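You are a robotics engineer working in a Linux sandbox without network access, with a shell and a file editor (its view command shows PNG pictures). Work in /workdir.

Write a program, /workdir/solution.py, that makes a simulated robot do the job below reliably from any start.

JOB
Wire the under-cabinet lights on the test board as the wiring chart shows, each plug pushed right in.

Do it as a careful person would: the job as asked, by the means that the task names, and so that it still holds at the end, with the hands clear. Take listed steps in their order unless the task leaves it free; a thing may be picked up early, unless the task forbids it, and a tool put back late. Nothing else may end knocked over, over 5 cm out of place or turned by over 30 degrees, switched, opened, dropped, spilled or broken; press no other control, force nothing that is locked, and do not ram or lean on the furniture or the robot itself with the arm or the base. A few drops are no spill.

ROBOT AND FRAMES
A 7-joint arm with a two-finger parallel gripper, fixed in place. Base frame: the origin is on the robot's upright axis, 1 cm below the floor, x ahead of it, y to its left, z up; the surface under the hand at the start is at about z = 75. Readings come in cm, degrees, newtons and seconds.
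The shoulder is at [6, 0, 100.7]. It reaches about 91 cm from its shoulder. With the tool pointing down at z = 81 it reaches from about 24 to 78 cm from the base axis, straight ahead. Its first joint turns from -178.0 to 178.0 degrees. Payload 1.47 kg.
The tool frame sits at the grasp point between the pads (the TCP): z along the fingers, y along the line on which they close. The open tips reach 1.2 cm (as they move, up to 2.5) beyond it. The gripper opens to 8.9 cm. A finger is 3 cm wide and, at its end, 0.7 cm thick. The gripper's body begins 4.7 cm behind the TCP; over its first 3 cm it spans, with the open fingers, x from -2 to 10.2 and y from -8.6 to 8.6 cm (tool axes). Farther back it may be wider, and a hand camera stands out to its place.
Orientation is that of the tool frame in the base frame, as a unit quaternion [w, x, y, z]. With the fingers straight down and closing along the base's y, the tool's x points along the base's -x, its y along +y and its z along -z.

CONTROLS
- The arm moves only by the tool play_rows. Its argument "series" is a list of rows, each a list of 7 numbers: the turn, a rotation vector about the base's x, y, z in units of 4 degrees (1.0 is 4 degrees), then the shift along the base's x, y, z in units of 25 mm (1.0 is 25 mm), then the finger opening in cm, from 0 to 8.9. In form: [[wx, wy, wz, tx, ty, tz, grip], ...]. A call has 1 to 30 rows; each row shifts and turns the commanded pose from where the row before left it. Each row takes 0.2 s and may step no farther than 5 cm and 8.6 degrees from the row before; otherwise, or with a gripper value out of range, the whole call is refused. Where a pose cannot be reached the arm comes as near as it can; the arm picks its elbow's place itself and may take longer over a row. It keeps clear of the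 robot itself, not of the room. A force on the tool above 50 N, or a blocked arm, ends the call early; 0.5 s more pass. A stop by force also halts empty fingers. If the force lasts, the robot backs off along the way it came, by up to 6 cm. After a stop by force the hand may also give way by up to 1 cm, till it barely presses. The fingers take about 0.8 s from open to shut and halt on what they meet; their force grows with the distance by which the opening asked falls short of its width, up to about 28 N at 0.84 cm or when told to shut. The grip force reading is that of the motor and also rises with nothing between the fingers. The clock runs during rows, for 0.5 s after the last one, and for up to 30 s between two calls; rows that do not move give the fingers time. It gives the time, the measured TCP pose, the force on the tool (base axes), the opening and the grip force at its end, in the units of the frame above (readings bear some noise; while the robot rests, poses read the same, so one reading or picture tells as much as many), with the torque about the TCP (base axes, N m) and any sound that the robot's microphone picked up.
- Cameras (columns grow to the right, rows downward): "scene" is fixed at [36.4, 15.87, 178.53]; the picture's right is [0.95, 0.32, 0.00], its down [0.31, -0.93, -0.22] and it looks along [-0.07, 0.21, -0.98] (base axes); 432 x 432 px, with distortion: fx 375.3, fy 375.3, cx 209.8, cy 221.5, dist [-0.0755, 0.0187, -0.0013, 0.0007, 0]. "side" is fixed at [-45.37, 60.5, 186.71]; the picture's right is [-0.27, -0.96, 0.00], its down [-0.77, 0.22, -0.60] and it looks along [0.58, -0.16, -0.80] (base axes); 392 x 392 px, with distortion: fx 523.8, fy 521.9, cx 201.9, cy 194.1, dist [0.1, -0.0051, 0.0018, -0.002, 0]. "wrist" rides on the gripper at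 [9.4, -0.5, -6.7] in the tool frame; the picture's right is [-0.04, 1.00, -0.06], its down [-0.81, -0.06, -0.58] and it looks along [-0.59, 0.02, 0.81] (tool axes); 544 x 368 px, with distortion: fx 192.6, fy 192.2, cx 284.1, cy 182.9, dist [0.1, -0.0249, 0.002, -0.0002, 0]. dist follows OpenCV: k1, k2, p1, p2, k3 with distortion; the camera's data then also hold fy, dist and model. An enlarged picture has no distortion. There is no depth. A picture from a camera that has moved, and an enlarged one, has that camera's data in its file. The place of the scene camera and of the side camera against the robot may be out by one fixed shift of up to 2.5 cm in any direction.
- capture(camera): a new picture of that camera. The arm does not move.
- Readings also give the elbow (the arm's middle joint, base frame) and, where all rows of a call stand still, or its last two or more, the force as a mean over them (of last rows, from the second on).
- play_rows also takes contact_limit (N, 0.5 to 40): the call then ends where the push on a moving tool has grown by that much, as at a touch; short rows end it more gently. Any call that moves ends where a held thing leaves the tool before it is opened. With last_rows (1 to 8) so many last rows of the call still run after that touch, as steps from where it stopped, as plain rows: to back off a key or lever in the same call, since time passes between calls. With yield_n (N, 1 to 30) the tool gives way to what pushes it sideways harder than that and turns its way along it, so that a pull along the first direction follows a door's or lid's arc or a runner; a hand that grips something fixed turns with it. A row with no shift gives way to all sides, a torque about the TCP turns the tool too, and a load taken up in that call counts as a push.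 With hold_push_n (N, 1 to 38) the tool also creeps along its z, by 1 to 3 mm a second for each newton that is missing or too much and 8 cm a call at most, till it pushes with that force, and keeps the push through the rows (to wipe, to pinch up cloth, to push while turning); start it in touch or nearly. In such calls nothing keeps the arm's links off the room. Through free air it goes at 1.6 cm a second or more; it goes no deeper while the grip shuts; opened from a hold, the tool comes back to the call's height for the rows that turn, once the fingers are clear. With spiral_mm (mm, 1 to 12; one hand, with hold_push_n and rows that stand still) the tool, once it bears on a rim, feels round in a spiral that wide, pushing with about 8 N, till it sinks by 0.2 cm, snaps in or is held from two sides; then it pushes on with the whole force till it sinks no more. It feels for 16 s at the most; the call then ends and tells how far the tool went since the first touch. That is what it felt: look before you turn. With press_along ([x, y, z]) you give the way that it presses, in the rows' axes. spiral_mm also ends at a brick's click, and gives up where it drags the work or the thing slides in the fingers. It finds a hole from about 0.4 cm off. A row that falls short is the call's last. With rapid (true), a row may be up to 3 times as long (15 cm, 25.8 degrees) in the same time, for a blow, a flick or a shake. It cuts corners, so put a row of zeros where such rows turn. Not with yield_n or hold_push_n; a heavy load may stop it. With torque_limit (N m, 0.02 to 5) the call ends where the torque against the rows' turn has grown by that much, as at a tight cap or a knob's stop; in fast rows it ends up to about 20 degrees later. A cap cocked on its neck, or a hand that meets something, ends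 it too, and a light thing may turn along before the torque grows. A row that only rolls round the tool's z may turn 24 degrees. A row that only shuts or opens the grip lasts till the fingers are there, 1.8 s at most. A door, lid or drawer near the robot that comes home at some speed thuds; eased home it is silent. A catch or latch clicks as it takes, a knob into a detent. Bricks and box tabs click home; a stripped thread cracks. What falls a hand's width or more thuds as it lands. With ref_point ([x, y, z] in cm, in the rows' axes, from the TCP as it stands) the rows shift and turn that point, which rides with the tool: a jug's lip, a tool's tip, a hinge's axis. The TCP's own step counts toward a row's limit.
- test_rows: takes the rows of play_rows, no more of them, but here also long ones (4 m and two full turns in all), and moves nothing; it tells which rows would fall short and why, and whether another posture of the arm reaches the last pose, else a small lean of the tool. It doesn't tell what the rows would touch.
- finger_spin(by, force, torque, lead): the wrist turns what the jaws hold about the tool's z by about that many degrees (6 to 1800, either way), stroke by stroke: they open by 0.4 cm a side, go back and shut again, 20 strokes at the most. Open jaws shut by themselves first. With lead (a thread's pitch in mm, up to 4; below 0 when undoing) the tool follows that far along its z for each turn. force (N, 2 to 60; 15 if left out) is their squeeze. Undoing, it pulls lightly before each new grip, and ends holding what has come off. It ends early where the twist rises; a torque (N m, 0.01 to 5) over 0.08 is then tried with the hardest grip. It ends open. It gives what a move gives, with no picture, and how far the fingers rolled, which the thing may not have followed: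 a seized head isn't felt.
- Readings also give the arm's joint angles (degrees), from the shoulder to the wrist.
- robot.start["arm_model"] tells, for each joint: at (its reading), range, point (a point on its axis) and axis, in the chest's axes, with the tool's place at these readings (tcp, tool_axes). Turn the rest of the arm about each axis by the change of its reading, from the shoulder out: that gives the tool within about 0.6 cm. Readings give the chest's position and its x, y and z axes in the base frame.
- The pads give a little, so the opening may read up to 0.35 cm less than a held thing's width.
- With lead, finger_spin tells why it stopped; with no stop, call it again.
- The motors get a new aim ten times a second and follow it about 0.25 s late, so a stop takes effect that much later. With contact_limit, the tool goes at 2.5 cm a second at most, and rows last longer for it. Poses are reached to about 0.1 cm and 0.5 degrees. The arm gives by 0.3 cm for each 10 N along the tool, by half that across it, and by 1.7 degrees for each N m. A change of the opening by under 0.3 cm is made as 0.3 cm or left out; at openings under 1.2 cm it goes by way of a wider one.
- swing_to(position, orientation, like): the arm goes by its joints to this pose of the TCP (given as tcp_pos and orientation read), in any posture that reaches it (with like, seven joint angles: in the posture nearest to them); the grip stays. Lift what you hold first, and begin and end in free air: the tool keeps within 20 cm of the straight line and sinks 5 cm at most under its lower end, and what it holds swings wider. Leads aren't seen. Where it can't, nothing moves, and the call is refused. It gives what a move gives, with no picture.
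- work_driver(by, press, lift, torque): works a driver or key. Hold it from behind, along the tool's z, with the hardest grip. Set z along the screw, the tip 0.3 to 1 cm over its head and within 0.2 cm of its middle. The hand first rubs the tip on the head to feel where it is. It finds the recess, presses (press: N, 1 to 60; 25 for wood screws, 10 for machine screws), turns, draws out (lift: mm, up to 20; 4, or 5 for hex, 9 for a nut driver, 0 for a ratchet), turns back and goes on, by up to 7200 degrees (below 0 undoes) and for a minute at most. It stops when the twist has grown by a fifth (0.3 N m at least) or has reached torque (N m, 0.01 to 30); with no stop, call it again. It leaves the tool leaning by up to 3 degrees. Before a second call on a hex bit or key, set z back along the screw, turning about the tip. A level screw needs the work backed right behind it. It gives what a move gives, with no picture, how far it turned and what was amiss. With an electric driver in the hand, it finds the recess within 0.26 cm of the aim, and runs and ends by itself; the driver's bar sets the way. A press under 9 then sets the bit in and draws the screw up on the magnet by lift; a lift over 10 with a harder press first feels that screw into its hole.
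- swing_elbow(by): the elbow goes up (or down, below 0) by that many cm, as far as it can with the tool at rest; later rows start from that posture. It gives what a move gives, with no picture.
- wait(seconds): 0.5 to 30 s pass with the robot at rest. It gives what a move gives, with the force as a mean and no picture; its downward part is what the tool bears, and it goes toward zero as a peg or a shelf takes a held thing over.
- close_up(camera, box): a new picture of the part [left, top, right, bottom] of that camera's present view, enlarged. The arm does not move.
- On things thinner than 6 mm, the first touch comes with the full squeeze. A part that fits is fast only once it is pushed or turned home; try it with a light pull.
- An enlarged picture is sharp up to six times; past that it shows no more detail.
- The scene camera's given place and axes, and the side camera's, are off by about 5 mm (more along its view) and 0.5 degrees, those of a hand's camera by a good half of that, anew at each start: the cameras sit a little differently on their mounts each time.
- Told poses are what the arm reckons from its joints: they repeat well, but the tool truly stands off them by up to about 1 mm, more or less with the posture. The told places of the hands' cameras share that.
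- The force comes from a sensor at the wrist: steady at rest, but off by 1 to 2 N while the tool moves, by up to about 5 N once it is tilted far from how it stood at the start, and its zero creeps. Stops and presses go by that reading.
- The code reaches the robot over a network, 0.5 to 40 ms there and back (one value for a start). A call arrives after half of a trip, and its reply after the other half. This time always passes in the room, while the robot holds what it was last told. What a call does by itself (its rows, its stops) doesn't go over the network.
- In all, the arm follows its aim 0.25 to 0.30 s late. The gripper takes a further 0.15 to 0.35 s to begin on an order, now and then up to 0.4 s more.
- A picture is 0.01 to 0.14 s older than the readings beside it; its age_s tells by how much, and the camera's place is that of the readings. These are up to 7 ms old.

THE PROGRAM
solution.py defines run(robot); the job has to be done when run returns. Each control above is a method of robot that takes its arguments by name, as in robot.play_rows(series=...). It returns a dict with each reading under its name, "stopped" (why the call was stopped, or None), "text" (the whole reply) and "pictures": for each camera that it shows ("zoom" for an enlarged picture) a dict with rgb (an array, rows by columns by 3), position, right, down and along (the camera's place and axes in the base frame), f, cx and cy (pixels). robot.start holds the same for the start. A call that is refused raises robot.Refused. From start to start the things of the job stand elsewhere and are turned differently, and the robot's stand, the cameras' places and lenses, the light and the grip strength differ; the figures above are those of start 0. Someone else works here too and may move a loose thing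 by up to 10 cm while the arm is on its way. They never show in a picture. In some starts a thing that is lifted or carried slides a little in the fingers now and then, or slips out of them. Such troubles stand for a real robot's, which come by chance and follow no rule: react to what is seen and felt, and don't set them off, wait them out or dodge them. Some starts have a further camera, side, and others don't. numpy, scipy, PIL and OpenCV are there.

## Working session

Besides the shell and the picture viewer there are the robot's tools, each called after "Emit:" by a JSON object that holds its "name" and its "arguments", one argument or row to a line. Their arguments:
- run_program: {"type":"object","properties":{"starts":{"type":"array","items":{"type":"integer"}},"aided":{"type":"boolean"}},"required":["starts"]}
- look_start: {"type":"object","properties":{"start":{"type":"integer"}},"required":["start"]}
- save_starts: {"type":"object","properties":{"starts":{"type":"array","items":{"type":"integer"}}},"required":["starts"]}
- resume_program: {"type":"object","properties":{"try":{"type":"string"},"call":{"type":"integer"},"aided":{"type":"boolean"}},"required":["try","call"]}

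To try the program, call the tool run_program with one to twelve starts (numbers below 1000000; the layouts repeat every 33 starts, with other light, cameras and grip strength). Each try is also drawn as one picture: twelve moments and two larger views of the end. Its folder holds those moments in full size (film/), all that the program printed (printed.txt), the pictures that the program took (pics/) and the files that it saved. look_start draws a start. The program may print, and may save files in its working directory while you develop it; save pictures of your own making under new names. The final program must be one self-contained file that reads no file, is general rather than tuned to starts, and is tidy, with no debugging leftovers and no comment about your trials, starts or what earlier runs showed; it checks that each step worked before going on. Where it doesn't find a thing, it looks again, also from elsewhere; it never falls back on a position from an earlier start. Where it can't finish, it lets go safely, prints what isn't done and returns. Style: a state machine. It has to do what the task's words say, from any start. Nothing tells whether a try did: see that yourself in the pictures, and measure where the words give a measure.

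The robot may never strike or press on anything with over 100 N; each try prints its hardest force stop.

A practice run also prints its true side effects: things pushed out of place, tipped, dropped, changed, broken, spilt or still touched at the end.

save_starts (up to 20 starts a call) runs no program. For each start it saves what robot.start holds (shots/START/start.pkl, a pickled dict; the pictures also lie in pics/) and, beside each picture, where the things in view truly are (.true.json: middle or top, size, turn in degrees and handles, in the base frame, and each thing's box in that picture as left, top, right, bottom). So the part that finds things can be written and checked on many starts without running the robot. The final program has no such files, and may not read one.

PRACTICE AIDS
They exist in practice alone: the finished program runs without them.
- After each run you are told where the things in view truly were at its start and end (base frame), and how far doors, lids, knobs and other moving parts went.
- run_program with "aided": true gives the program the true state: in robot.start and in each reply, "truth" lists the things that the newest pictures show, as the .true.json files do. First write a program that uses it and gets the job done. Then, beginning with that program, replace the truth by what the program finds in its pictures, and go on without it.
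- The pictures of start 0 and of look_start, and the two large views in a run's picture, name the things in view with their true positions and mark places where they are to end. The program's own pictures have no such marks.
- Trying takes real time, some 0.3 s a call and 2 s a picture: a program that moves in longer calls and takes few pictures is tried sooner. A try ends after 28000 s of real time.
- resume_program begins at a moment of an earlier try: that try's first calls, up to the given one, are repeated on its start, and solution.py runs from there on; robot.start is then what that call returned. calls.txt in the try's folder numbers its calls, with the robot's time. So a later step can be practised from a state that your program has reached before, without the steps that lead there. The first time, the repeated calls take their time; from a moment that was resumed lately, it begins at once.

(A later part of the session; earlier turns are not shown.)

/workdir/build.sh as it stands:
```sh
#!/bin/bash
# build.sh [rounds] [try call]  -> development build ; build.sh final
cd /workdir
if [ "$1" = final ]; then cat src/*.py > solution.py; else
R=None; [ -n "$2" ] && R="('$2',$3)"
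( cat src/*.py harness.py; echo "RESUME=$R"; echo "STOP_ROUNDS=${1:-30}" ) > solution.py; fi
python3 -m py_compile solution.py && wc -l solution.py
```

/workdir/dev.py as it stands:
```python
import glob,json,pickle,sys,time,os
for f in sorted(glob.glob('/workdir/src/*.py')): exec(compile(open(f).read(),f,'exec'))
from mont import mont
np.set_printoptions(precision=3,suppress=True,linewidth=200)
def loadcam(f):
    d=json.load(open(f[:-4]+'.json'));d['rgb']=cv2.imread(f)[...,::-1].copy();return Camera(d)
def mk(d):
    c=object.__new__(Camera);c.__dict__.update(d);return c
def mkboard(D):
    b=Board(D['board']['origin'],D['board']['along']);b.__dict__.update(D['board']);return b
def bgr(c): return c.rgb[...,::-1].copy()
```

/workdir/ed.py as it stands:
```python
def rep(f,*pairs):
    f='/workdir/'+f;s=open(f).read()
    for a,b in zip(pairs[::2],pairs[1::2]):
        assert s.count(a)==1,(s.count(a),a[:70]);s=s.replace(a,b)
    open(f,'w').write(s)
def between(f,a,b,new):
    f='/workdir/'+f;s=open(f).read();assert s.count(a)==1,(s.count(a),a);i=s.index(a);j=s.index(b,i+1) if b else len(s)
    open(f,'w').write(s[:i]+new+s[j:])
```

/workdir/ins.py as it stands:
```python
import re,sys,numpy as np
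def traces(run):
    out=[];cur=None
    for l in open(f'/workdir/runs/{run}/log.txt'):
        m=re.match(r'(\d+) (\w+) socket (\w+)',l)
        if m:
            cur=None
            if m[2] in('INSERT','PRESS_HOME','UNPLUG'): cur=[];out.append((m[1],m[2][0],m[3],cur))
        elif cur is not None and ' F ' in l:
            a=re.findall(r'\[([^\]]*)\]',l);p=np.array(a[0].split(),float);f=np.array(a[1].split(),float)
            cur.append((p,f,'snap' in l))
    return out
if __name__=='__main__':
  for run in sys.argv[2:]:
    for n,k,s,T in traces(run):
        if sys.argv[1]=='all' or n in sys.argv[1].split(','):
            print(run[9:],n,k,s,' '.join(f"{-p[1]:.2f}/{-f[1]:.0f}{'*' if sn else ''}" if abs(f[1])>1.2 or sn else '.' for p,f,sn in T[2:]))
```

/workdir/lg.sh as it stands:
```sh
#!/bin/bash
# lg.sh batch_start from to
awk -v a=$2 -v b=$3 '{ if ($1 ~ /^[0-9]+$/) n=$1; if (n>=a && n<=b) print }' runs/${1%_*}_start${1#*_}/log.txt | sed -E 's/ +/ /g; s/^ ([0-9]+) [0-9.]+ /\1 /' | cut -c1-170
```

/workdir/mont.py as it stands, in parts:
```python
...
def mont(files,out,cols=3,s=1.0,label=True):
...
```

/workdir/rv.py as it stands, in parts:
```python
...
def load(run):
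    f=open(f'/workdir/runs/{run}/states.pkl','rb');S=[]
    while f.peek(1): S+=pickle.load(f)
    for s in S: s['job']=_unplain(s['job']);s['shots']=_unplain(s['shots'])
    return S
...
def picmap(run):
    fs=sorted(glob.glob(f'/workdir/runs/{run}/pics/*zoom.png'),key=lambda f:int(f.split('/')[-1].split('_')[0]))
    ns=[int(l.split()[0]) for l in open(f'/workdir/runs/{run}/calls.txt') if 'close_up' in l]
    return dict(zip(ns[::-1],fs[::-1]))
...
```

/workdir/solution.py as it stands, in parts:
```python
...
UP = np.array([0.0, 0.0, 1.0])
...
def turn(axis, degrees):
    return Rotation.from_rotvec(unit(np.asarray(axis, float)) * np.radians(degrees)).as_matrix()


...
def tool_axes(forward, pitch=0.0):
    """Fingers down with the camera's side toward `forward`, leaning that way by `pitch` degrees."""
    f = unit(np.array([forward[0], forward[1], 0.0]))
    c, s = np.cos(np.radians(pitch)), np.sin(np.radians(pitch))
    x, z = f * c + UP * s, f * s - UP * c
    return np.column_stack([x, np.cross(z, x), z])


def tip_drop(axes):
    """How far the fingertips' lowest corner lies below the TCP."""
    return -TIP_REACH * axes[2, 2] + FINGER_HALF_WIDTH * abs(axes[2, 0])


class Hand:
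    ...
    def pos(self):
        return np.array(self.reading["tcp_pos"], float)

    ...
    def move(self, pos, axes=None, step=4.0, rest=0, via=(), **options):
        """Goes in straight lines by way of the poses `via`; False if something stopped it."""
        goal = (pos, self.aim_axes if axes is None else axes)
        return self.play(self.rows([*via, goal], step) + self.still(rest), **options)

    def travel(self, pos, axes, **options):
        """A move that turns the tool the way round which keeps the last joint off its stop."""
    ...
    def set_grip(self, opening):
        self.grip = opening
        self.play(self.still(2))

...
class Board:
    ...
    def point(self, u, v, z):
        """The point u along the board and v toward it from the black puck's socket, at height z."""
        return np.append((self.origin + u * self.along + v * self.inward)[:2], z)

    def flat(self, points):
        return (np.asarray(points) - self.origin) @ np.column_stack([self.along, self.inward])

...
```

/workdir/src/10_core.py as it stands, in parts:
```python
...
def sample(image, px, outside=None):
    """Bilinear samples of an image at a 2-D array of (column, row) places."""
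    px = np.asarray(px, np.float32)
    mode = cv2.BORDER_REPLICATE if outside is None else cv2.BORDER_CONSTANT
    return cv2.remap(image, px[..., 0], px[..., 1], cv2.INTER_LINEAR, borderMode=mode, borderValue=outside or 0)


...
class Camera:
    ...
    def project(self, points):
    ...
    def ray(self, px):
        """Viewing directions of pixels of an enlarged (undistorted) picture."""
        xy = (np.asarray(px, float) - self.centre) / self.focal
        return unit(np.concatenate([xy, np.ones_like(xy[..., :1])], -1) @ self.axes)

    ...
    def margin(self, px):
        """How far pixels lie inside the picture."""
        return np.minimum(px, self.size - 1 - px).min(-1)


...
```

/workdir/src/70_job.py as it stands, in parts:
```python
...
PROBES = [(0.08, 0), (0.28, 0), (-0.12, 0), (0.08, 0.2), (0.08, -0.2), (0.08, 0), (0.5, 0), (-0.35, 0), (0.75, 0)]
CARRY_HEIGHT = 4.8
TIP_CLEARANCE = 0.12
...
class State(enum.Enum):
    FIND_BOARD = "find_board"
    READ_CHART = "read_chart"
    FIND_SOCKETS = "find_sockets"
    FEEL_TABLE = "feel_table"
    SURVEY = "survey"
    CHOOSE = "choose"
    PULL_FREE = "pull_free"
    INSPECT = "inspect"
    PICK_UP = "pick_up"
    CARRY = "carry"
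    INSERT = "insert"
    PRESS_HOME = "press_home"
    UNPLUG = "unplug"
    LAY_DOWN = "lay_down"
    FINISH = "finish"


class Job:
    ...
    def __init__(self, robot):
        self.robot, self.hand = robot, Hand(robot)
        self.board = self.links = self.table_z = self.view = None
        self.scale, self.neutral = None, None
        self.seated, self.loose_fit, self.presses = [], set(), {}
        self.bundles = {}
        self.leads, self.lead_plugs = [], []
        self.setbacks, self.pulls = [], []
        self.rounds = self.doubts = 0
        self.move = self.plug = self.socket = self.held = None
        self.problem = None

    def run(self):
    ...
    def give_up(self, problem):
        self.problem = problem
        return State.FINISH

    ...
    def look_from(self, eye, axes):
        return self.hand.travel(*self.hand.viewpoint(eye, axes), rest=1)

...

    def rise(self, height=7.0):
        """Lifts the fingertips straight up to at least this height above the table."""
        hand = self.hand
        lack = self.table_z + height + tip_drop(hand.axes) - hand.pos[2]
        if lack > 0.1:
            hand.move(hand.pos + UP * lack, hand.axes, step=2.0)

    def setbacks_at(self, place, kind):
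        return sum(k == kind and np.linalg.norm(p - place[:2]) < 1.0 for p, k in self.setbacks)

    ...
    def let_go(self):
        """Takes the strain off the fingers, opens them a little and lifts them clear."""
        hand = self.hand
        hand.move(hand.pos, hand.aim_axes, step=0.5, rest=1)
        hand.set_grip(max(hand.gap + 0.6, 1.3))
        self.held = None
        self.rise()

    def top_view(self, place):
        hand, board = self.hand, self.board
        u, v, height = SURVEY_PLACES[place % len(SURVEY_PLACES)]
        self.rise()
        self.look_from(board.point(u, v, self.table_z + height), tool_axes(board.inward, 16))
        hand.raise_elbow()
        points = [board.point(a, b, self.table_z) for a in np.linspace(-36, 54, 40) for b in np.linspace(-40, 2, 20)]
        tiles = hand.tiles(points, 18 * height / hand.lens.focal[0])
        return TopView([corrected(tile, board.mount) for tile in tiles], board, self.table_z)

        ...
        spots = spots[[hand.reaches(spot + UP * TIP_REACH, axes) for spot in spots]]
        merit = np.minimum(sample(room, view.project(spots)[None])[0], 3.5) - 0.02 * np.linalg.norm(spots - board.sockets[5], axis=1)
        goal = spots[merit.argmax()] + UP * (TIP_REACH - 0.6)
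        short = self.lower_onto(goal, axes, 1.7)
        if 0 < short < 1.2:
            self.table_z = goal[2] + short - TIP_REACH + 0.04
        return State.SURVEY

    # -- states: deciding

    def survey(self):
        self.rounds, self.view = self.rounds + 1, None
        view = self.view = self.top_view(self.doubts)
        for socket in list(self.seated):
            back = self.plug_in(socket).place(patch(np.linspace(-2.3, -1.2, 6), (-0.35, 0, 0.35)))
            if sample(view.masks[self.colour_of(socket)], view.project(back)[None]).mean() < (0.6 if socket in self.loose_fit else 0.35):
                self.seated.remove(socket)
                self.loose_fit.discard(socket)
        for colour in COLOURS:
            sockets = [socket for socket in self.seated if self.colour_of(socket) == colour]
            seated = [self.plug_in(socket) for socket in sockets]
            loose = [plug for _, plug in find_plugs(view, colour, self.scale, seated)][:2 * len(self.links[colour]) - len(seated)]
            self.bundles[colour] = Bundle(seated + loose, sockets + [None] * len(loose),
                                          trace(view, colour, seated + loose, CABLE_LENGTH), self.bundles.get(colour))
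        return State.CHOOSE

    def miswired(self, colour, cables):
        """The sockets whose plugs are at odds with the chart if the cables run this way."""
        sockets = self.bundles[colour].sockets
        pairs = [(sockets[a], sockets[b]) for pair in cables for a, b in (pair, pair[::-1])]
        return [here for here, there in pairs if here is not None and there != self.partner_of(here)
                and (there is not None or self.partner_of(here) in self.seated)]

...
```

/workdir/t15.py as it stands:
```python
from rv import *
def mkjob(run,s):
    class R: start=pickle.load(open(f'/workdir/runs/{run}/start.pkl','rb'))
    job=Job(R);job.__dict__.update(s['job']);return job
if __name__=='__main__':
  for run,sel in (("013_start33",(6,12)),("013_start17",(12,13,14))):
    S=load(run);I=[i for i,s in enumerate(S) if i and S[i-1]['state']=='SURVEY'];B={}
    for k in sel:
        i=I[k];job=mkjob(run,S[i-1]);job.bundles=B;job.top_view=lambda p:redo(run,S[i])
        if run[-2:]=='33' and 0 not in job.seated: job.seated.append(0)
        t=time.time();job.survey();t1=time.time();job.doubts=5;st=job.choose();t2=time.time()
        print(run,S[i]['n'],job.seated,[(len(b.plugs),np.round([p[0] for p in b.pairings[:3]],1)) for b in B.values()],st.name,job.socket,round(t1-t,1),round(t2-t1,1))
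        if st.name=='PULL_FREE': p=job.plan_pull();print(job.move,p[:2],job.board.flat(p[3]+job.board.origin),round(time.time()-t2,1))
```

```bash
cd /workdir && python3 seq.py 015
```

```text
start11  [0]3 [1]5 [2]2 [3]10 [4]6 [5]4 [6]1 [7]0 [8]9 [9]8 [10]11 [11]7 [12]  6.1 295 MB [(0, 1), (2, 4), (3, 6), (5, 9), (7, 10)] depth 0.0 0.1
start12  [0]1 [1]5 [2]7 [3]0 [4]4 [5]<w10,11>2 [6]<w10,14>11 [7]<w10,13>8 [8]<w9,12>3 [9]<w9,12>6 [10]<w8,11> [11]<w#7>10 [12]<w21,21>ip [13]<w20,20>ip [14]<w19,19>F [15]<b6,6><w#1> [16]<b#1><w#5>L [17]<b#1><w21,21> [18]<b#1><w#4>L [19]<b#2><w21,21> [20]<b#1><w#5>3!L [21]<b#2><w21,21> [22]<b#1><w#6>i [23]<b#1><w21,21> [24]<b#1><w#5>3!L [25]<b#2><w21,21> [26]<b#1><w#6>i [27]<b#0><w21,21> [28]<b#0><w#6>3!L [29]<b#0><w21,21> [30]<b#0><w#5>3!L [31]<b#0><w21,21> [32]<b#0><w#3>3!L [33]<b#0><w21,21> [34]<b#0><w#6>  4.4 284 MB [(-1, 5), (0, 1), (2, 4), (3, 6), (7, 10)] depth -5.7 -0.0
start13  [0]2 [1]5 [2]0 [3]7 [4]9 [5]8 [6]6 [7]10 [8]11 [9]3 [10]4 [11]1 [12]  4.8 281 MB [(0, 1), (2, 4), (3, 6), (5, 9), (7, 10)] depth 0.0 0.1
start14  [0]2 [1]3 [2]9 [3]7 [4]F [5]4 [6]6' [7]<w#6> [8]<w#6>5 [9]<b21,41><w14,21>F [10]<b20,42><w14,20>11 [11]<b19,43><w13,19>8 [12]<b18,42><w12,18>1 [13]<b17,53><w12,17>0 [14]<b16,51><w11,16>L [15]<b15,51><w#7> [16]<b15,50><w21,21>4 [17]<b14,50><w20,20>i [18]<b13,50><w19,19>10 [19]<b12,50><w18,18>F [20]<b12,50><w17,17>i [21]<b11,50><w16,16>F [22]<b11,50><w15,15>i [23]<b10,50><w15,15>F [24]<b10,50><w14,15>i [25]<b9,50><w13,17>F [26]<b9,50><w12,16>i [27]<b8,50><w12,15>F [28]<b8,50><w11,14>i [29]<b8,50><w11,15>F [30]<b7,50><w10,15>ip [31]<b7,50><w10,14>ip [32]<b6,50><w9,15>ip [33]<b6,50><w9,16>ip [34]<b6,50><w8,15>  4.9 300 MB [(0, 1), (2, 4), (3, 6), (5, 9), (7, 10)] depth -0.1 -0.0
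start15  [0]6 [1]<w0,5>4 [2]2 [3]<w0,6>1 [4]<w0,6>0 [5]<w0,6>9 [6]<w0,6>10 [7]<w0,6>5 [8]8 [9]<w1,3>7 [10]<w1,4> [11]<w1,4>F [12]11 [13]ip [14]F [15]3 [16]<w5,12>  4.2 291 MB [(0, 1), (2, 4), (3, 6), (5, 9), (8, 11)] depth 0.0 0.1
start16  [0]3 [1]4 [2]11 [3]<b0,5>8 [4]<b0,4>9 [5]<b0,4>2 [6]F [7]1 [8]0 [9]F [10]F [11]7 [12]F [13]10 [14]F [15]F [16]F [17]F [18]ip [19]F [20]F [21]F [22]F [23]L [24]L [25]L [26]L [27]L [28]L [29]L [30]L [31]6 [32]F [33]5 [34]<w0,6>  7.1 304 MB [(0, 1), (2, 4), (3, 6), (5, 9), (8, 11)] depth -0.3 0.1
start17  [0]6 [1]9 [2]3 [3]11 [4]4 [5]2 [6]F [7]1 [8]F [9]F [10]0'' [11]F [12]8 [13]F [14]7 [15]5 [16]L [17]<b8,8><w#7> [18]<b8,8><w21,21>F [19]<b21,40><w20,20>ip [20]<b20,40><w19,19>i [21]<b19,40><w18,18>F [22]<b18,40><w17,17>F [23]<b17,37><w16,16>i [24]<b16,38><w15,15>F [25]<b15,34><w15,15>i [26]<b15,35><w14,14>i [27]<b14,36><w13,13>F [28]<b13,33><w12,12>F [29]<b12,36><w12,12>ip [30]<b12,36><w11,11> [31]<b11,31><w11,11>ip [32]<b11,36><w10,10> [33]<b10,33><w10,10>ip [34]<b10,34><w9,9>  5.4 294 MB [(-1, 7), (0, 1), (2, 4), (3, 6), (5, 9)] depth -0.3 0.0
```

```bash
cd /workdir; for s in 12 14 17; do echo == $s; grep -n 'stopped' runs/015_start$s/log.txt | grep -v 'changed by as much' | sed -E 's/ +/ /g' | cut -c1-220; done; python3 rv.py 015_start12 4,5,10,11,14,15,16,17,20
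```

```text
== 12
466: 641 645.5 [ 8.56 -16.54 16.85] F [-1.4 -1.1 1.2] g 1.33 0.1 stops so far: 1, the hardest at 70 N stopped in row 4: the force on the tool passed its limit at 70 N (the readings are from after the stop); the c
== 14
254: 363 378.7 [11.28 -7.91 13.16] F [ -3.8 3.1 -11.3] g 1.79 1.6 stops so far: 1, the hardest at 83 N stopped in row 4: the force on the tool passed its limit at 83 N (the readings are from after the stop); the c
260: 407 392.4 [10.66 -9.65 13.76] F [-4.4 3.8 -6.6] g 1.89 2.2 stops so far: 2, the hardest at 83 N stopped in row 3: the force on the tool passed its limit at 79 N (the readings are from after the stop); the c
489: 717 691.5 [ 8.81 -10.65 18.95] F [ 0.1 -0.1 0.1] g 1.76 0.0 stops so far: 2, the hardest at 83 N stopped in row 3: the held thing left the tool; the commanded pose is now the measured one
== 17
552: 742 799.2 [ 17.36 -13.18 14.49] F [-0.2 6. -4.4] g 1.79 1.0 stops so far: 1, the hardest at 61 N stopped in row 4: the force on the tool passed its limit at 61 N (the readings are from after the stop); the c
556: 785 809.0 [ 17.28 -13.43 16.07] F [ 0.1 5.3 -4.5] g 1.77 0.0 stops so far: 2, the hardest at 63 N stopped in row 3: the force on the tool passed its limit at 63 N (the readings are from after the stop); the c
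```

View /workdir/v/a.png

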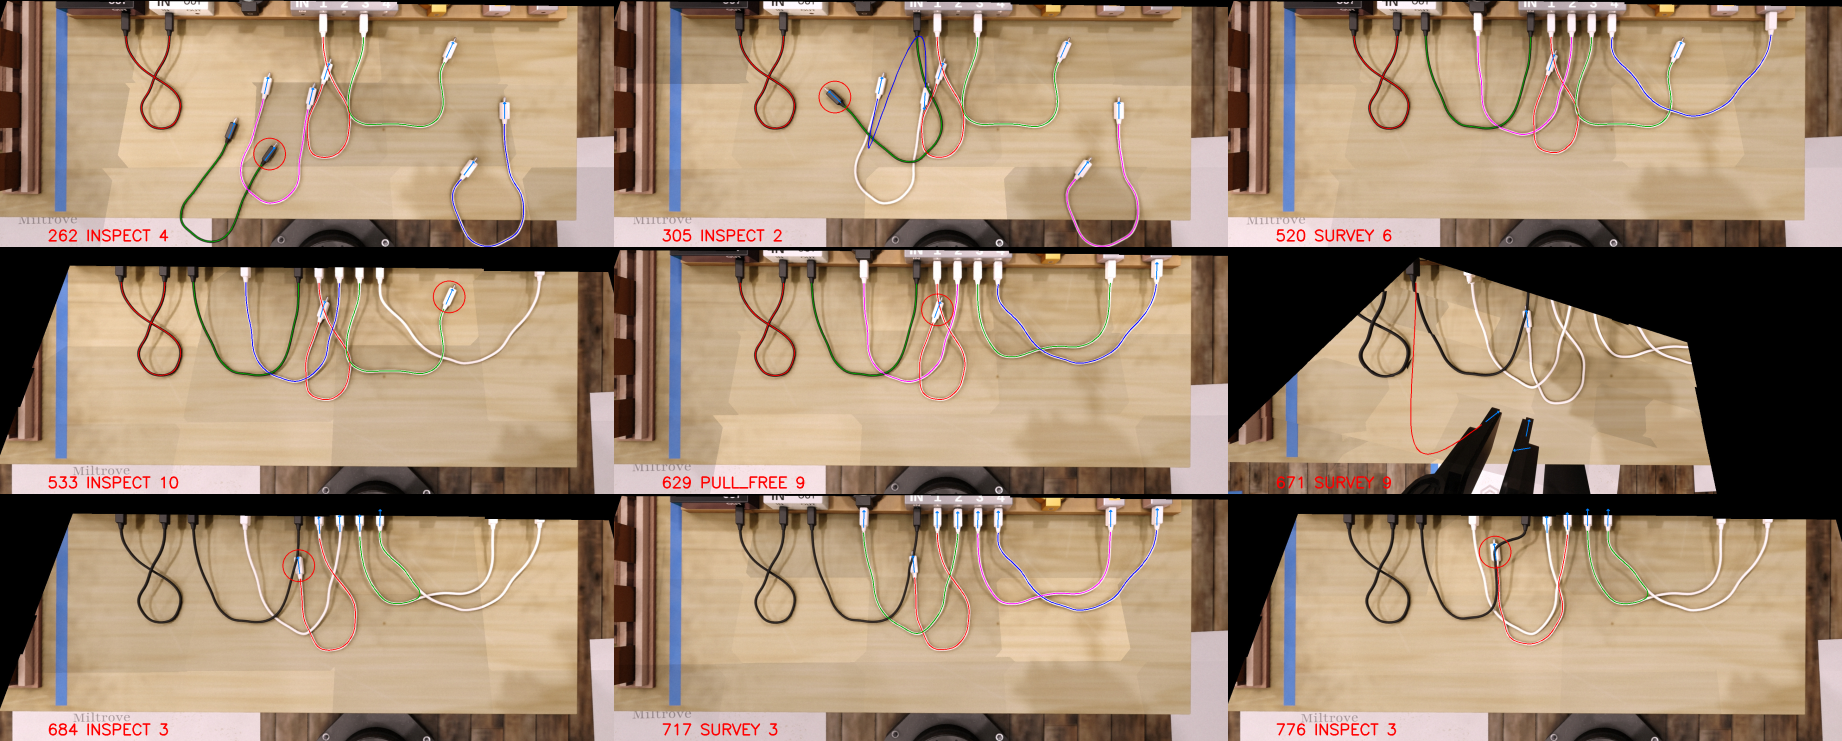

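```bash
cd /workdir && ./lg.sh 015_12 629 641 | cut -c1-90; ./lg.sh 015_14 355 364 | cut -c1-90; ./lg.sh 015_17 730 743 | cut -c1-90; ls runs/015_start14/film | head -20; python3 rv.py 015_start14 5,6,7,8,9,14,15,16,19
```

```text
629 CHOOSE socket 11 t 619.9
 = (2, 1) [11.49 -5.74] hind 6.0 cpu 0.0
629 PULL_FREE socket 9 t 619.9
630 [ 9.34 -11.57 9.47] F [0.3 0.6 0.9] g 1.73 0.1
631 [ 9.34 -11.86 7.09] F [-0.2 -0.2 0.5] g 1.73 0.0
632 [ 9.41 -11.7 4.15] F [-0.3 -0.2 0.6] g 1.73 0.1
633 [ 9.42 -11.7 3.81] F [-0.3 -0. 0.5] g 1.73 0.0
634 [ 9.41 -11.67 2.62] F [-0.2 -0.1 0.3] g 1.73 0.1
635 [ 9.39 -11.69 2.61] F [-0.4 0.1 0.4] g 0.31 28.1
636 [ 9.39 -11.69 3.09] F [-0.3 -0. 0.4] g 0.31 28.0
637 [ 7.63 -16.33 3.12] F [-0.4 0.3 -0.3] g 0.31 28.1
638 [ 7.63 -16.35 3.15] F [-0.3 -0. 0.2] g 0.31 27.8
639 [ 7.61 -16.36 3.16] F [-0.4 0.1 0.4] g 1.33 0.1
640 [ 7.58 -16.36 9.57] F [-0.3 0.4 -0.1] g 1.33 0.0
 = [(6, 0)] cpu 2.1
640 SURVEY socket 9 t 644.3
641 [ 8.56 -16.54 16.85] F [-1.4 -1.1 1.2] g 1.33 0.1 stops so far: 1, the hardest at 70 N
 = [2] [(4, 1, array([5.5, 5.9, 7. ])), (1, 0, array([17.9]))] cpu 4.3 281 MB
355 [14.04 -2.39 5.41] F [ -1. -17.8 5.6] g 1.15 28.3
356 [14.06 -2.28 5.43] F [ -1.1 -22.4 6.1] g 1.15 27.8
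357 [14.04 -2.05 5.43] F [ -1.4 -21.4 4.4] g 1.15 28.2
358 [14.05 -1.91 5.45] F [ -1.4 -25.3 5. ] g 1.15 28.0 heard: snap
359 [14.07 -1.98 5.4 ] F [-1.8 -3.7 -1.8] g 1.15 28.0
360 [14.07 -2. 5.48] F [-1.5 -2.5 -1. ] g 1.79 0.3
361 [13.59 -2.62 8.67] F [-7.3 -7. -9.8] g 1.89 4.2
 = [-0.06 -0. 0.04] 0.41
361 SURVEY socket 6 t 375.9
362 [13.31 -2.97 8.98] F [-4.4 -4.4 -7.3] g 1.84 2.5
363 [11.28 -7.91 13.16] F [ -3.8 3.1 -11.3] g 1.79 1.6 stops so far: 1, the hardest at 83 
364 [11.25 -7.9 13. ] F [-1.5 1.5 -5.6] g 2.16 0.8 stops so far: 1, the hardest at 83 N
730 [14.26 -6.34 4.33] F [0.1 0.1 0.9] g 2.08 0.1
731 [14.27 -6.32 4.07] F [0.3 0.2 0.9] g 2.08 0.1
732 [14.24 -6.36 2.86] F [0.1 0.1 0.7] g 2.08 0.0
733 [14.22 -6.34 2.86] F [-1. 0.9 0.8] g 1.2 27.6
 = [ 1.77 -0. -2.21] -0.4435303122395684
733 CARRY socket 10 t 783.4
734 [14.35 -6.42 5.48] F [ 0.1 -2.4 -0.8] g 1.17 27.8 stopped in row 8: the force on the t
734 LAY_DOWN socket 10 t 785.6
735 [14.36 -6.39 6.26] F [ 0.5 2.8 -10.7] g 1.17 27.9
736 [ 18.47 -13.51 6.6 ] F [-1.8 2.7 0.1] g 1.17 28.4 stopped in row 20: the force on the 
737 [ 18.54 -13.5 3.04] F [-1.1 2.3 1.2] g 1.17 27.6
738 [ 18.61 -13.49 3.05] F [-1.3 2.1 1.2] g 1.17 28.0
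739 [ 18.69 -13.52 2.95] F [-0.9 0.8 1.3] g 1.79 0.5
740 [ 18.6 -13.4 9.41] F [-2.5 5.6 -2.9] g 1.85 2.0
740 SURVEY socket 10 t 796.5
741 [ 18.56 -13.3 9.48] F [-1.9 4.1 -2.1] g 1.79 1.5
742 [ 17.36 -13.18 14.49] F [-0.2 6. -4.4] g 1.79 1.0 stops so far: 1, the hardest at 61 N
 = [6, 9, 3, 4, 8, 7, 5] [(4, 1, array([7.5, 8. , 8.9])), (7, 3, array([5.3, 6.4, 7.6]))] 
00_0s.png
01_38s.png
02_81s.png
03_125s.png
04_181s.png
05_255s.png
06_405s.png
07_557s.png
08_725s.png
09_849s.png
10_995s.png
11_1134s.png
```

View /workdir/v/a.png

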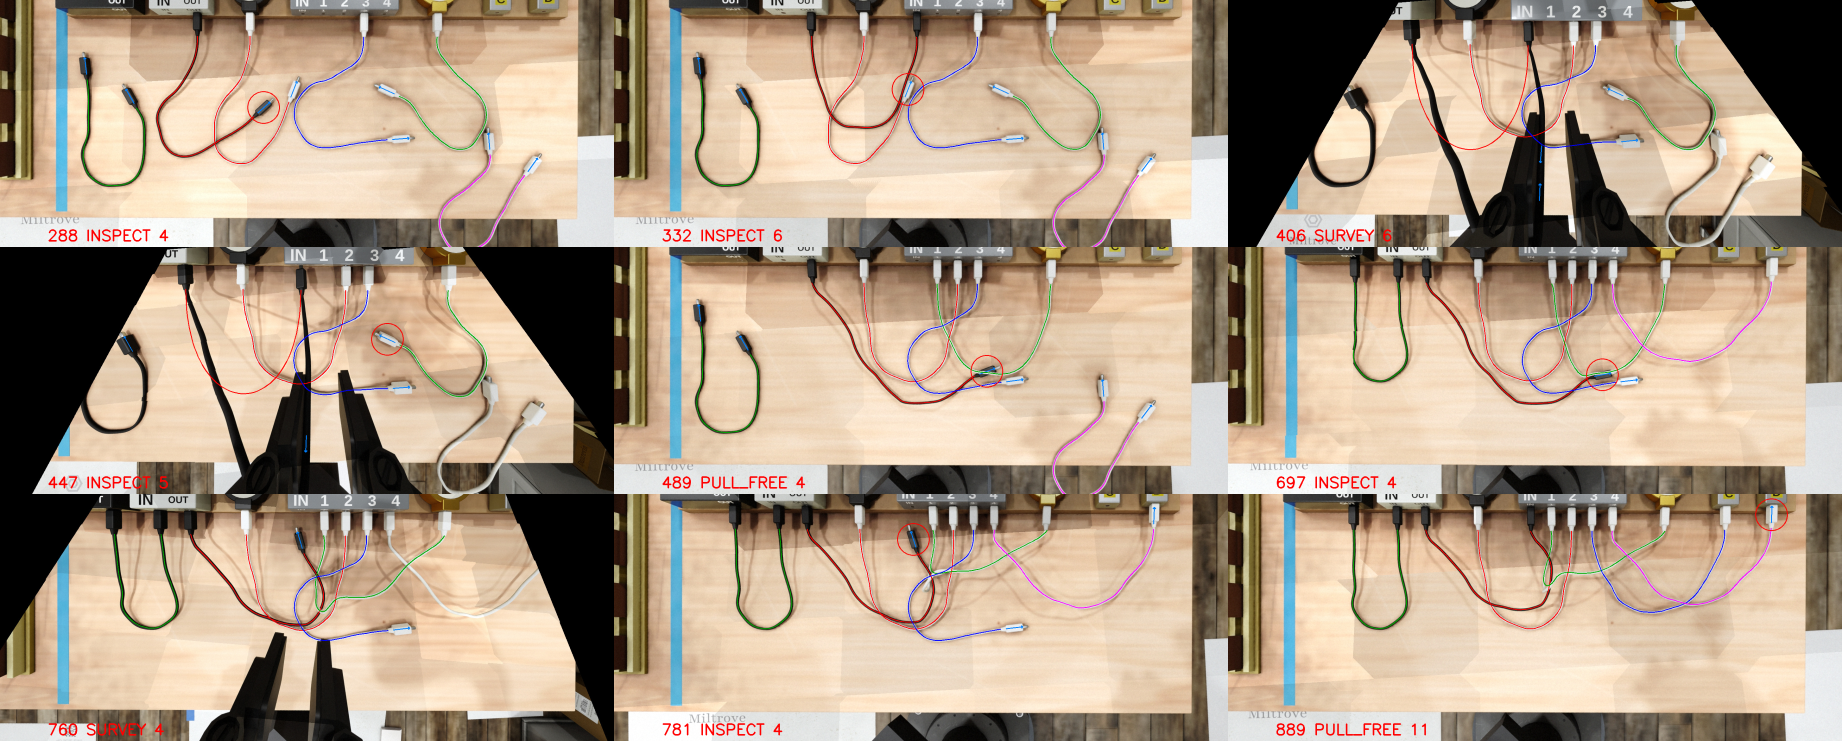

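```bash
cd /workdir && cat > t18.py <<'E'
from t15 import *
def wrist(run,a,b,scale=2.2):
    P=picmap(run);cams=[loadcam(P[n]) for n in range(a,b+1) if n in P]
    S=load(run);s=[s for s in S if s['n']>=b][0];job=mkjob(run,s);pos,axes,_=s['hand']
    eye=job.hand.eye(pos,axes);eye.dist=np.zeros(5);eye.pos=cams[0].pos
    g=np.dstack(np.meshgrid(np.arange(120,440,1/scale),np.arange(60,368,1/scale)));pts=eye.pos+eye.ray(g)*10
    im=np.zeros((*g.shape[:2],3),np.uint8)
    for c in cams:
        px=c.project(pts);m=c.margin(px)>2;im[m]=sample(c.rgb,px)[m]
    return np.uint8(255*(im[...,::-1]/255)**0.5)
if __name__=='__main__':
    mont([wrist('015_start14',365,406),wrist('015_start17',743,784)],'v/b.png',2,1)
E
python3 t18.py; ./lg.sh 015_14 332 356 | cut -c1-75; python3 rv.py 015_start17 8,11,13,16,17,19
```

```text
332 CHOOSE socket 4 t 332.4
 = (2, 1) [ 6.95 -9.92] hind 2.0 cpu 0.3
332 INSPECT socket 6 t 332.4
333 [ -2.81 -12.88 9.43] F [ 0. -0.8 -0.6] g 1.76 0.0
335 [ 12.21 -18.67 9.36] F [ 0.3 -0.4 -0.6] g 1.76 0.1
 = [ 6.95 -10.02] 0.47 [-21.81 -0.86 -1.36] share 0.66
336 PICK_UP socket 6 t 342.9
337 [ 6.3 -11.6 9.3] F [ 0.4 -0.5 -0.8] g 1.76 0.1
338 [ 6.23 -11.63 7.36] F [ 0.1 -0.6 -0.4] g 1.76 0.1
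339 [ 6.31 -11.63 4.09] F [ 0.2 -0.6 -0.3] g 1.76 0.0
340 [ 6.26 -11.68 3.97] F [ 0. -0.7 -0.3] g 1.76 0.0
341 [ 6.28 -11.66 2.83] F [ 0.2 -0.5 0. ] g 1.76 0.1 stopped in row 9: the 
342 [ 6.28 -11.68 2.83] F [ 0.3 -0.4 -0.1] g 1.76 0.1
343 [ 6.26 -11.66 2.83] F [ 0.3 -0.4 -0.3] g 1.76 0.1
344 [ 6.29 -11.65 2.93] F [ 0.2 -0.5 -0.5] g 1.15 28.1
 = [ 1.76 0. -2.46] -0.7734604340203339
344 CARRY socket 6 t 354.0
345 [ 6.3 -11.65 7.35] F [ 0.4 -0.5 -0.8] g 1.15 27.8
346 [13.99 -3.98 7.12] F [-3.5 -2.6 -2.7] g 1.15 28.6
346 INSERT socket 6 t 361.3
347 [14.02 -3.97 7.13] F [-3.2 -2.4 -2.5] g 1.15 27.4
349 [14.17 -3.56 5.42] F [-0.7 -1.4 -0.6] g 1.15 27.6
350 [14.06 -3.15 5.42] F [-1.2 -1.6 -0.8] g 1.15 28.1
351 [13.99 -2.87 5.4 ] F [-1.5 -1.9 -0.8] g 1.15 27.9
352 [14.07 -2.68 5.4 ] F [-1.3 -5.8 0.6] g 1.15 28.1
353 [14.05 -2.59 5.4 ] F [-1.2 -8.6 1.5] g 1.15 28.6
354 [14.04 -2.48 5.4 ] F [ -1. -12.4 2.8] g 1.15 28.0
355 [14.04 -2.39 5.41] F [ -1. -17.8 5.6] g 1.15 28.3
356 [14.06 -2.28 5.43] F [ -1.1 -22.4 6.1] g 1.15 27.8
```

View /workdir/v/b.png

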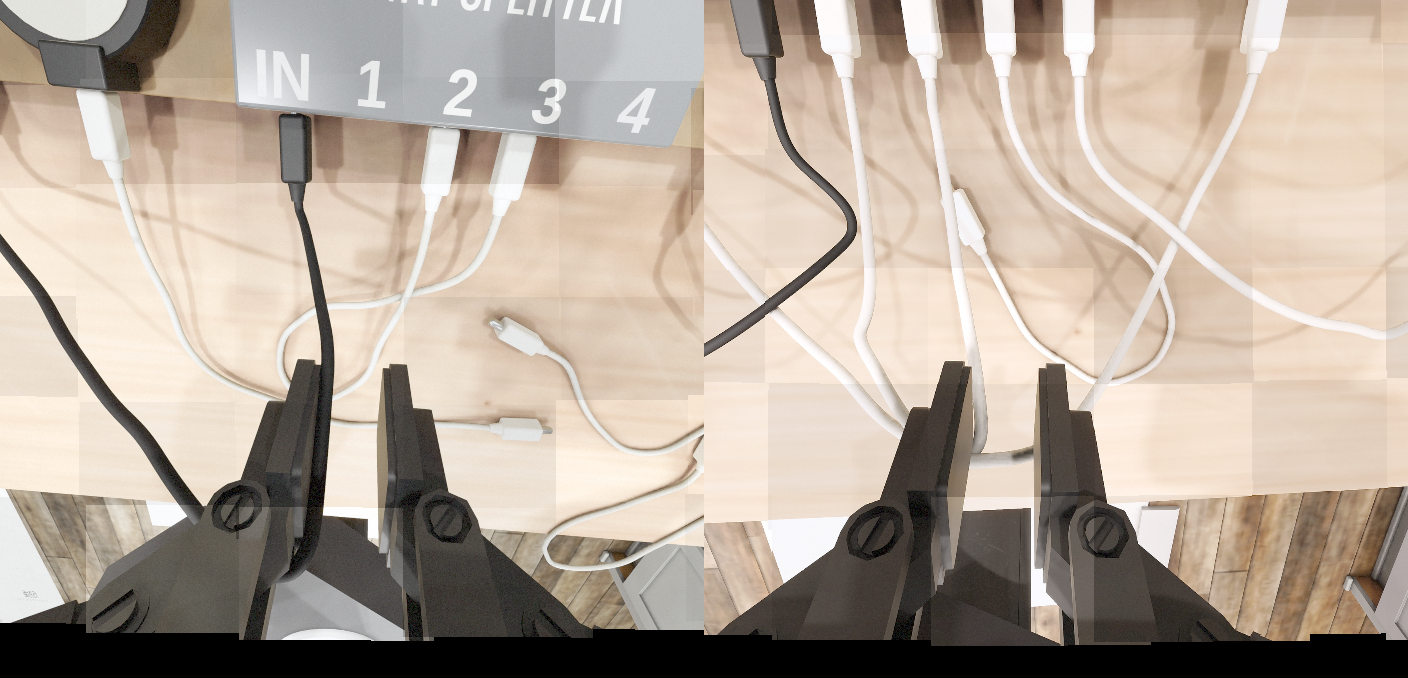

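View /workdir/v/a.png

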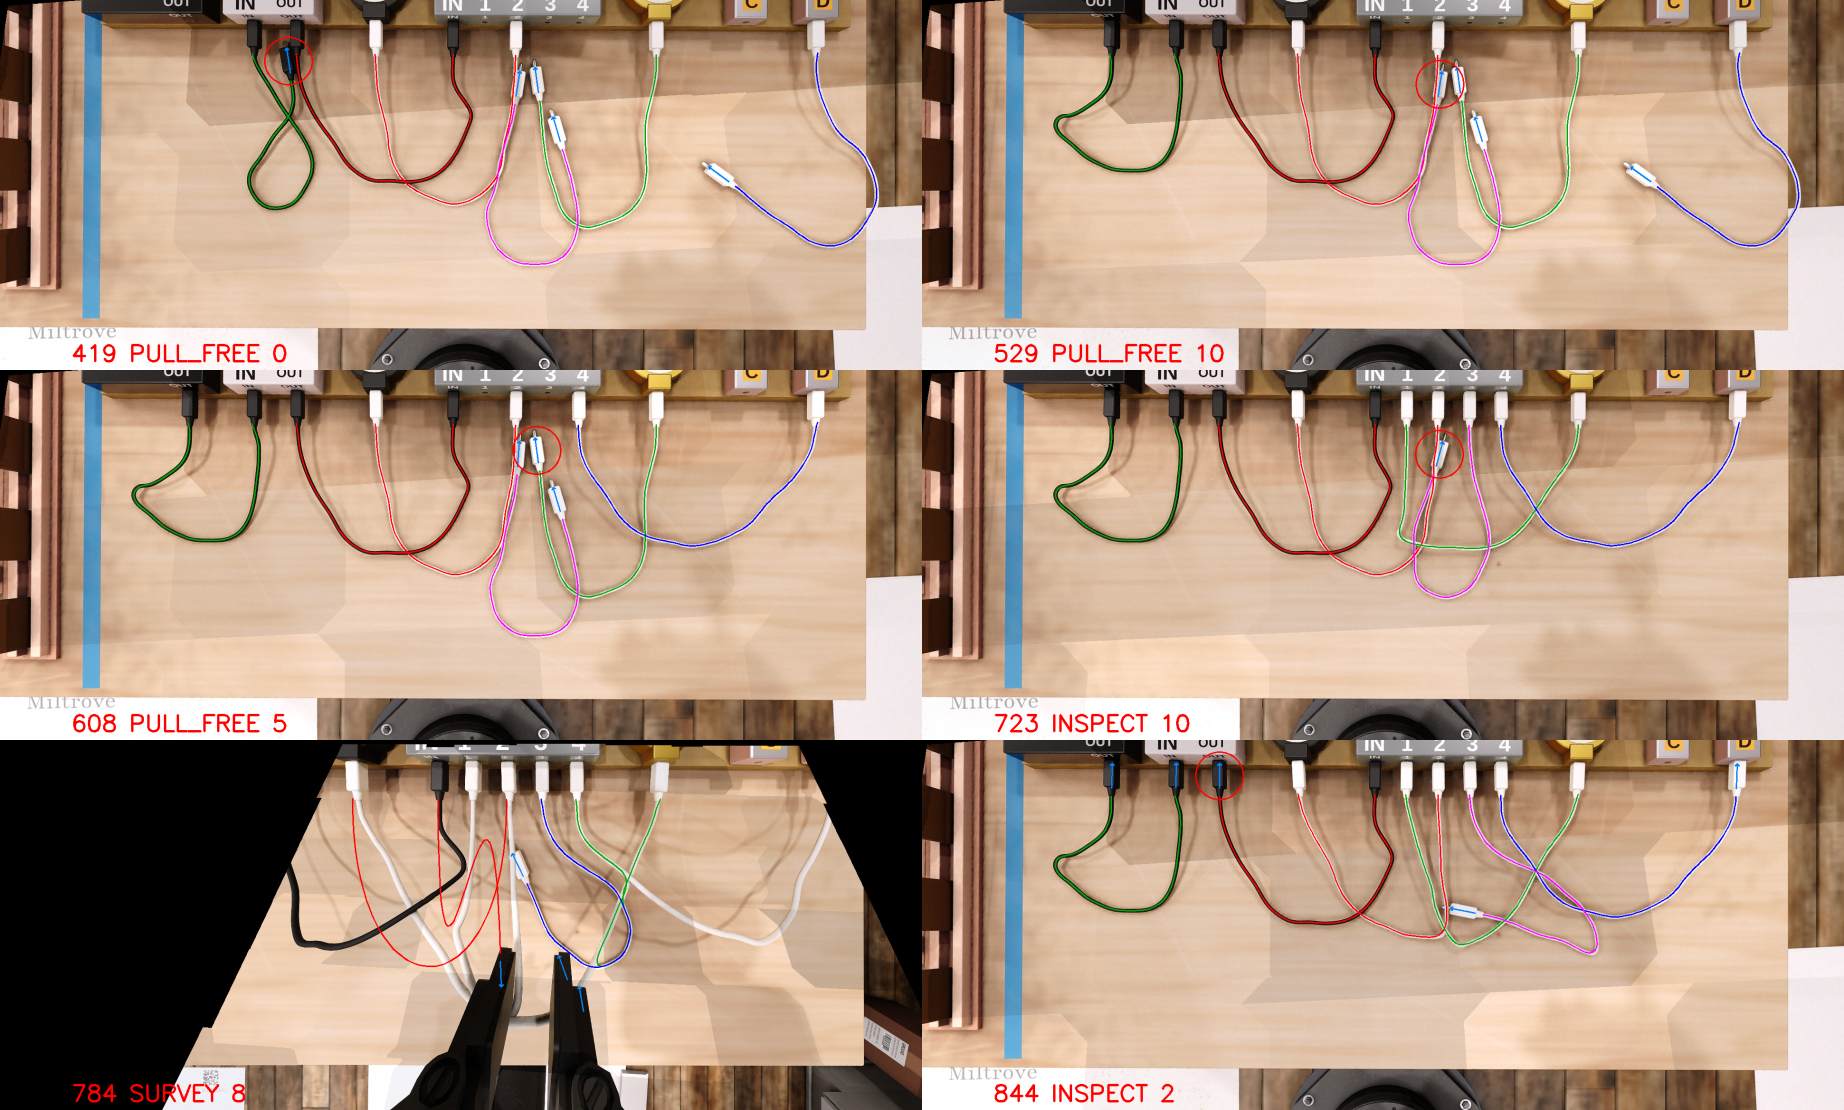

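```bash
cd /workdir && python3 rv.py 015_start16 0,1,5,9,12,14,16,20,23,24,27,34; grep -A2 -E 'CARRY socket 6' runs/015_start16/log.txt | sed -E 's/ +/ /g' | grep -v -e CARRY -e '^--' | cut -c1-75
```

```text
 1077 1038.8 [22.46 -7.53 6.88] F [-0.2 1. -0.5] g 1.16 28.3
 1078 1041.8 [18.24 -5.5 6.84] F [ 2. 1. -0.6] g 1.16 27.6 stopped in row 1
 1115 1072.8 [21.89 -6.81 6.97] F [ 0.3 0.9 -0.4] g 1.16 27.4
 1116 1075.5 [18.18 -5.27 6.93] F [ 2.6 1.2 -0.8] g 1.16 27.6 stopped in ro
 1156 1111.7 [21.78 -6.84 6.8 ] F [ 0.3 0.3 -0.4] g 1.16 28.9
 1157 1114.5 [17.93 -5.28 6.75] F [ 3.3 1.2 -1. ] g 1.16 27.8 stopped in ro
 1196 1148.2 [22.22 -7.07 6.81] F [ 0.4 0.7 -0.5] g 1.16 28.3
 1197 1151.3 [17.96 -5.2 6.75] F [ 3.1 0.7 -0.6] g 1.16 28.1 stopped in row
 1236 1185.9 [21.59 -6.77 6.99] F [ 0.6 0.5 -0.5] g 1.16 28.0
 1237 1188.8 [17.91 -5.2 6.82] F [ 3.6 0.6 -1.2] g 1.16 27.7 stopped in row
 1274 1221.3 [21.64 -6.85 6.76] F [ 0.5 0.5 -0.5] g 1.16 28.0
 1275 1224.1 [18.02 -5.28 6.71] F [ 3.3 1. -0.6] g 1.16 28.1 stopped in row
 1316 1259.5 [21.82 -6.77 6.8 ] F [ 0.4 0.6 -0.2] g 1.16 27.5
 1317 1262.4 [17.75 -5.12 6.7 ] F [ 3.7 1.1 -0.9] g 1.16 27.7 stopped in ro
 1357 1297.4 [22.24 -6.22 6.97] F [0.3 0.4 0. ] g 1.16 28.2
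 1358 1301.2 [15.85 -4.29 6.88] F [ 4.3 1. -0.9] g 1.16 28.0 stopped in row
 1397 1338.1 [11.5 -9.98 6.96] F [ 0.2 -0.2 0.2] g 1.24 28.3
 1398 1341.4 [13.98 -3.72 6.88] F [ 0.2 -0.5 0.2] g 1.24 28.1
```

View /workdir/v/a.png

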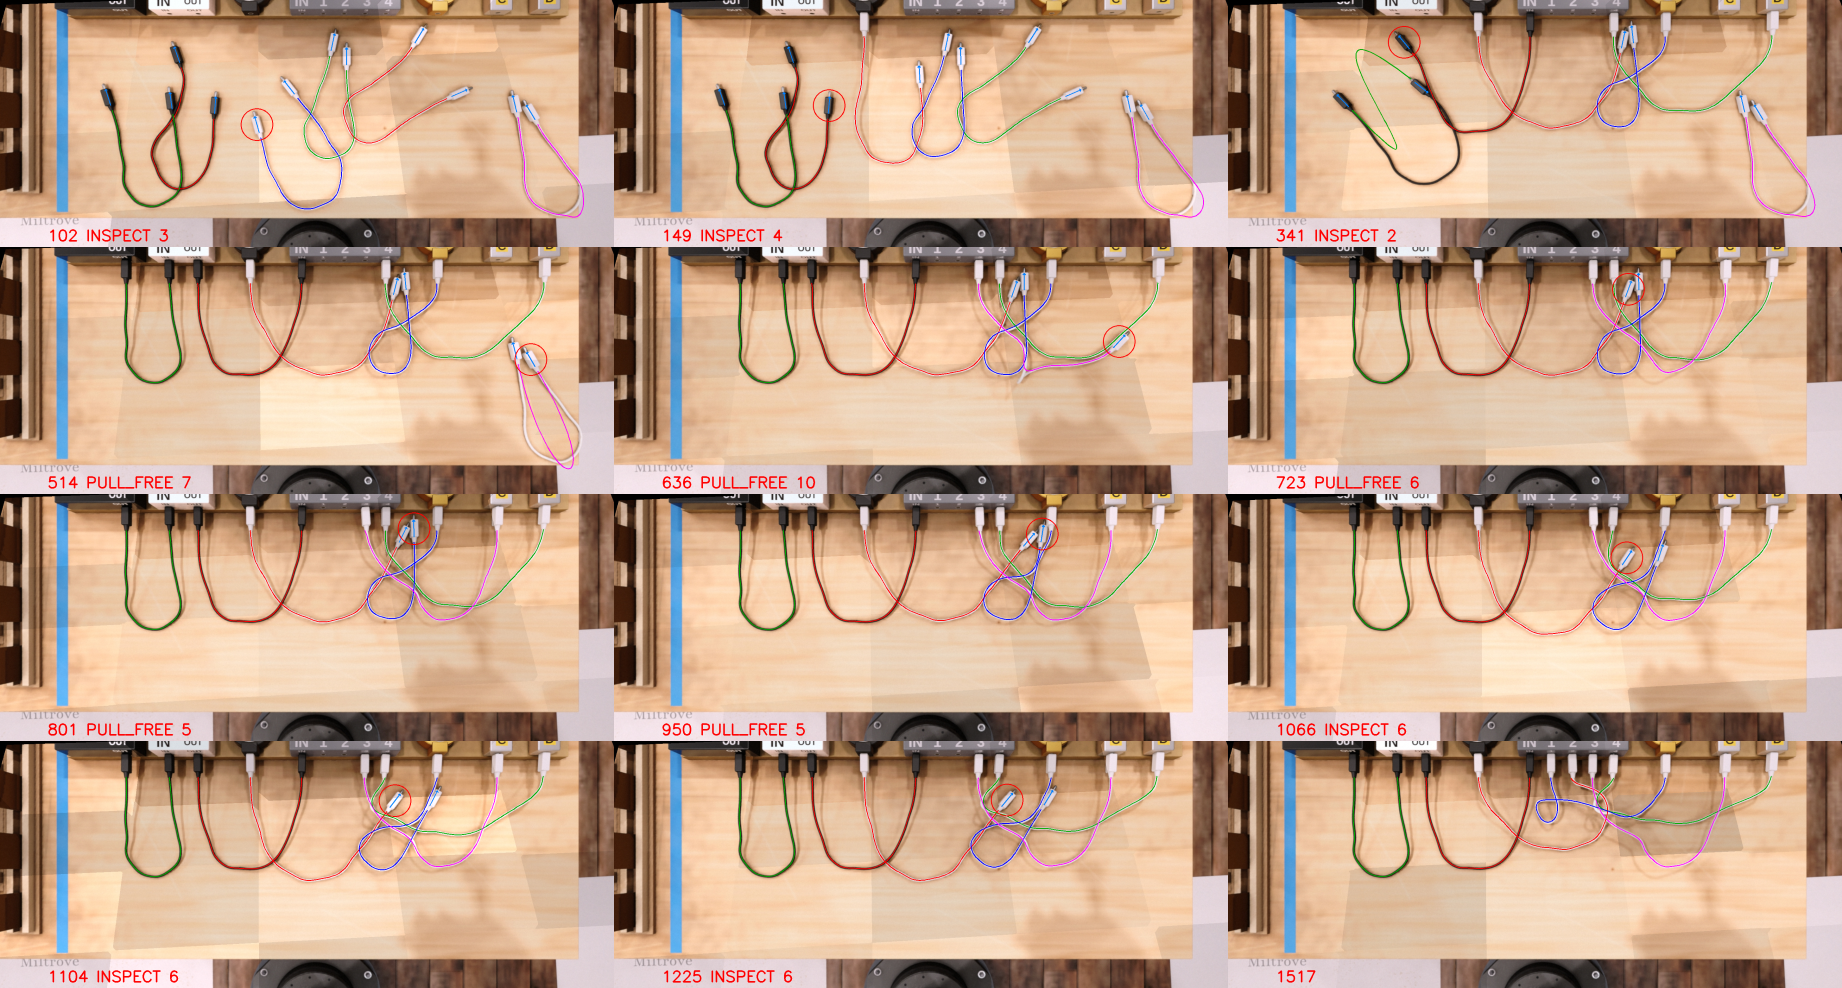

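```bash
cd /workdir && python3 - <<'E'
from ed import *
f='src/70_job.py'
between(f,'    def rise(self','    def setbacks_at','''    def rise(self, height):
        """Lifts the fingertips straight up to at least this height above the table; False if something held them."""
        hand = self.hand
        lack = self.table_z + height + tip_drop(hand.axes) - hand.pos[2]
        return lack < 0.1 or hand.move(hand.pos + UP * lack, hand.axes, step=0.8, contact_limit=4)

''')
rep(f,'''        self.held = None
        self.rise()
''','''        self.held = None
''','''"""Takes the strain off the fingers, opens them a little and lifts them clear."""''','''"""Takes the strain off the fingers and opens them a little."""''',
'''        self.rise()
        self.look_from(board.point(u, v''','''        self.look_from(board.point(u, v''',
'''    SURVEY = "survey"''','''    WITHDRAW = "withdraw"
    SURVEY = "survey"''',
'''    # -- states: deciding
''','''    # -- states: deciding

    def withdraw(self):
        """Lifts the empty hand out of the cables' reach, and sheds any that has caught on a finger."""
        hand, board = self.hand, self.board
        for yaw, roll in SHEDDING_TURNS:
            if self.rise(CLEAR_HEIGHT):
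                hand.grip = 2.2
                return State.SURVEY
            slack = board.point(board.flat(hand.pos)[0], -9, self.table_z + 10)
            leaning = turn(board.along, 30) @ turn(board.inward, roll) @ tool_axes(turn(UP, yaw) @ board.inward)
            hand.move(slack, step=0.8, contact_limit=8)
            hand.set_grip(7.0)
            hand.travel(slack, leaning, contact_limit=8)
            hand.move(slack - leaning[:, 2] * 16, leaning, step=0.8, contact_limit=5)
        return self.give_up("a cable is caught on the hand")
''','CARRY_HEIGHT = 4.8','''# How the hand is turned, in turn, to let a caught cable slide off: about the upright, and sideways.
SHEDDING_TURNS = [(0, 0), (50, 0), (-50, 0), (0, 30), (0, -30), (100, 0), (-100, 0), (50, 30), (-50, -30), (0, 0)]
CLEAR_HEIGHT = 20.0
CARRY_HEIGHT = 4.8''')
E
cat > exp.sh <<'E'
#!/bin/bash
# exp.sh try call STATE rounds
./build.sh ${4:-0} $1 $2; sed -i "s/state=State\[S\['state'\]\]/state=State.$3/" solution.py
E
chmod +x exp.sh; ./exp.sh 015_start14 361 WITHDRAW
```

```text
1716 solution.py
```

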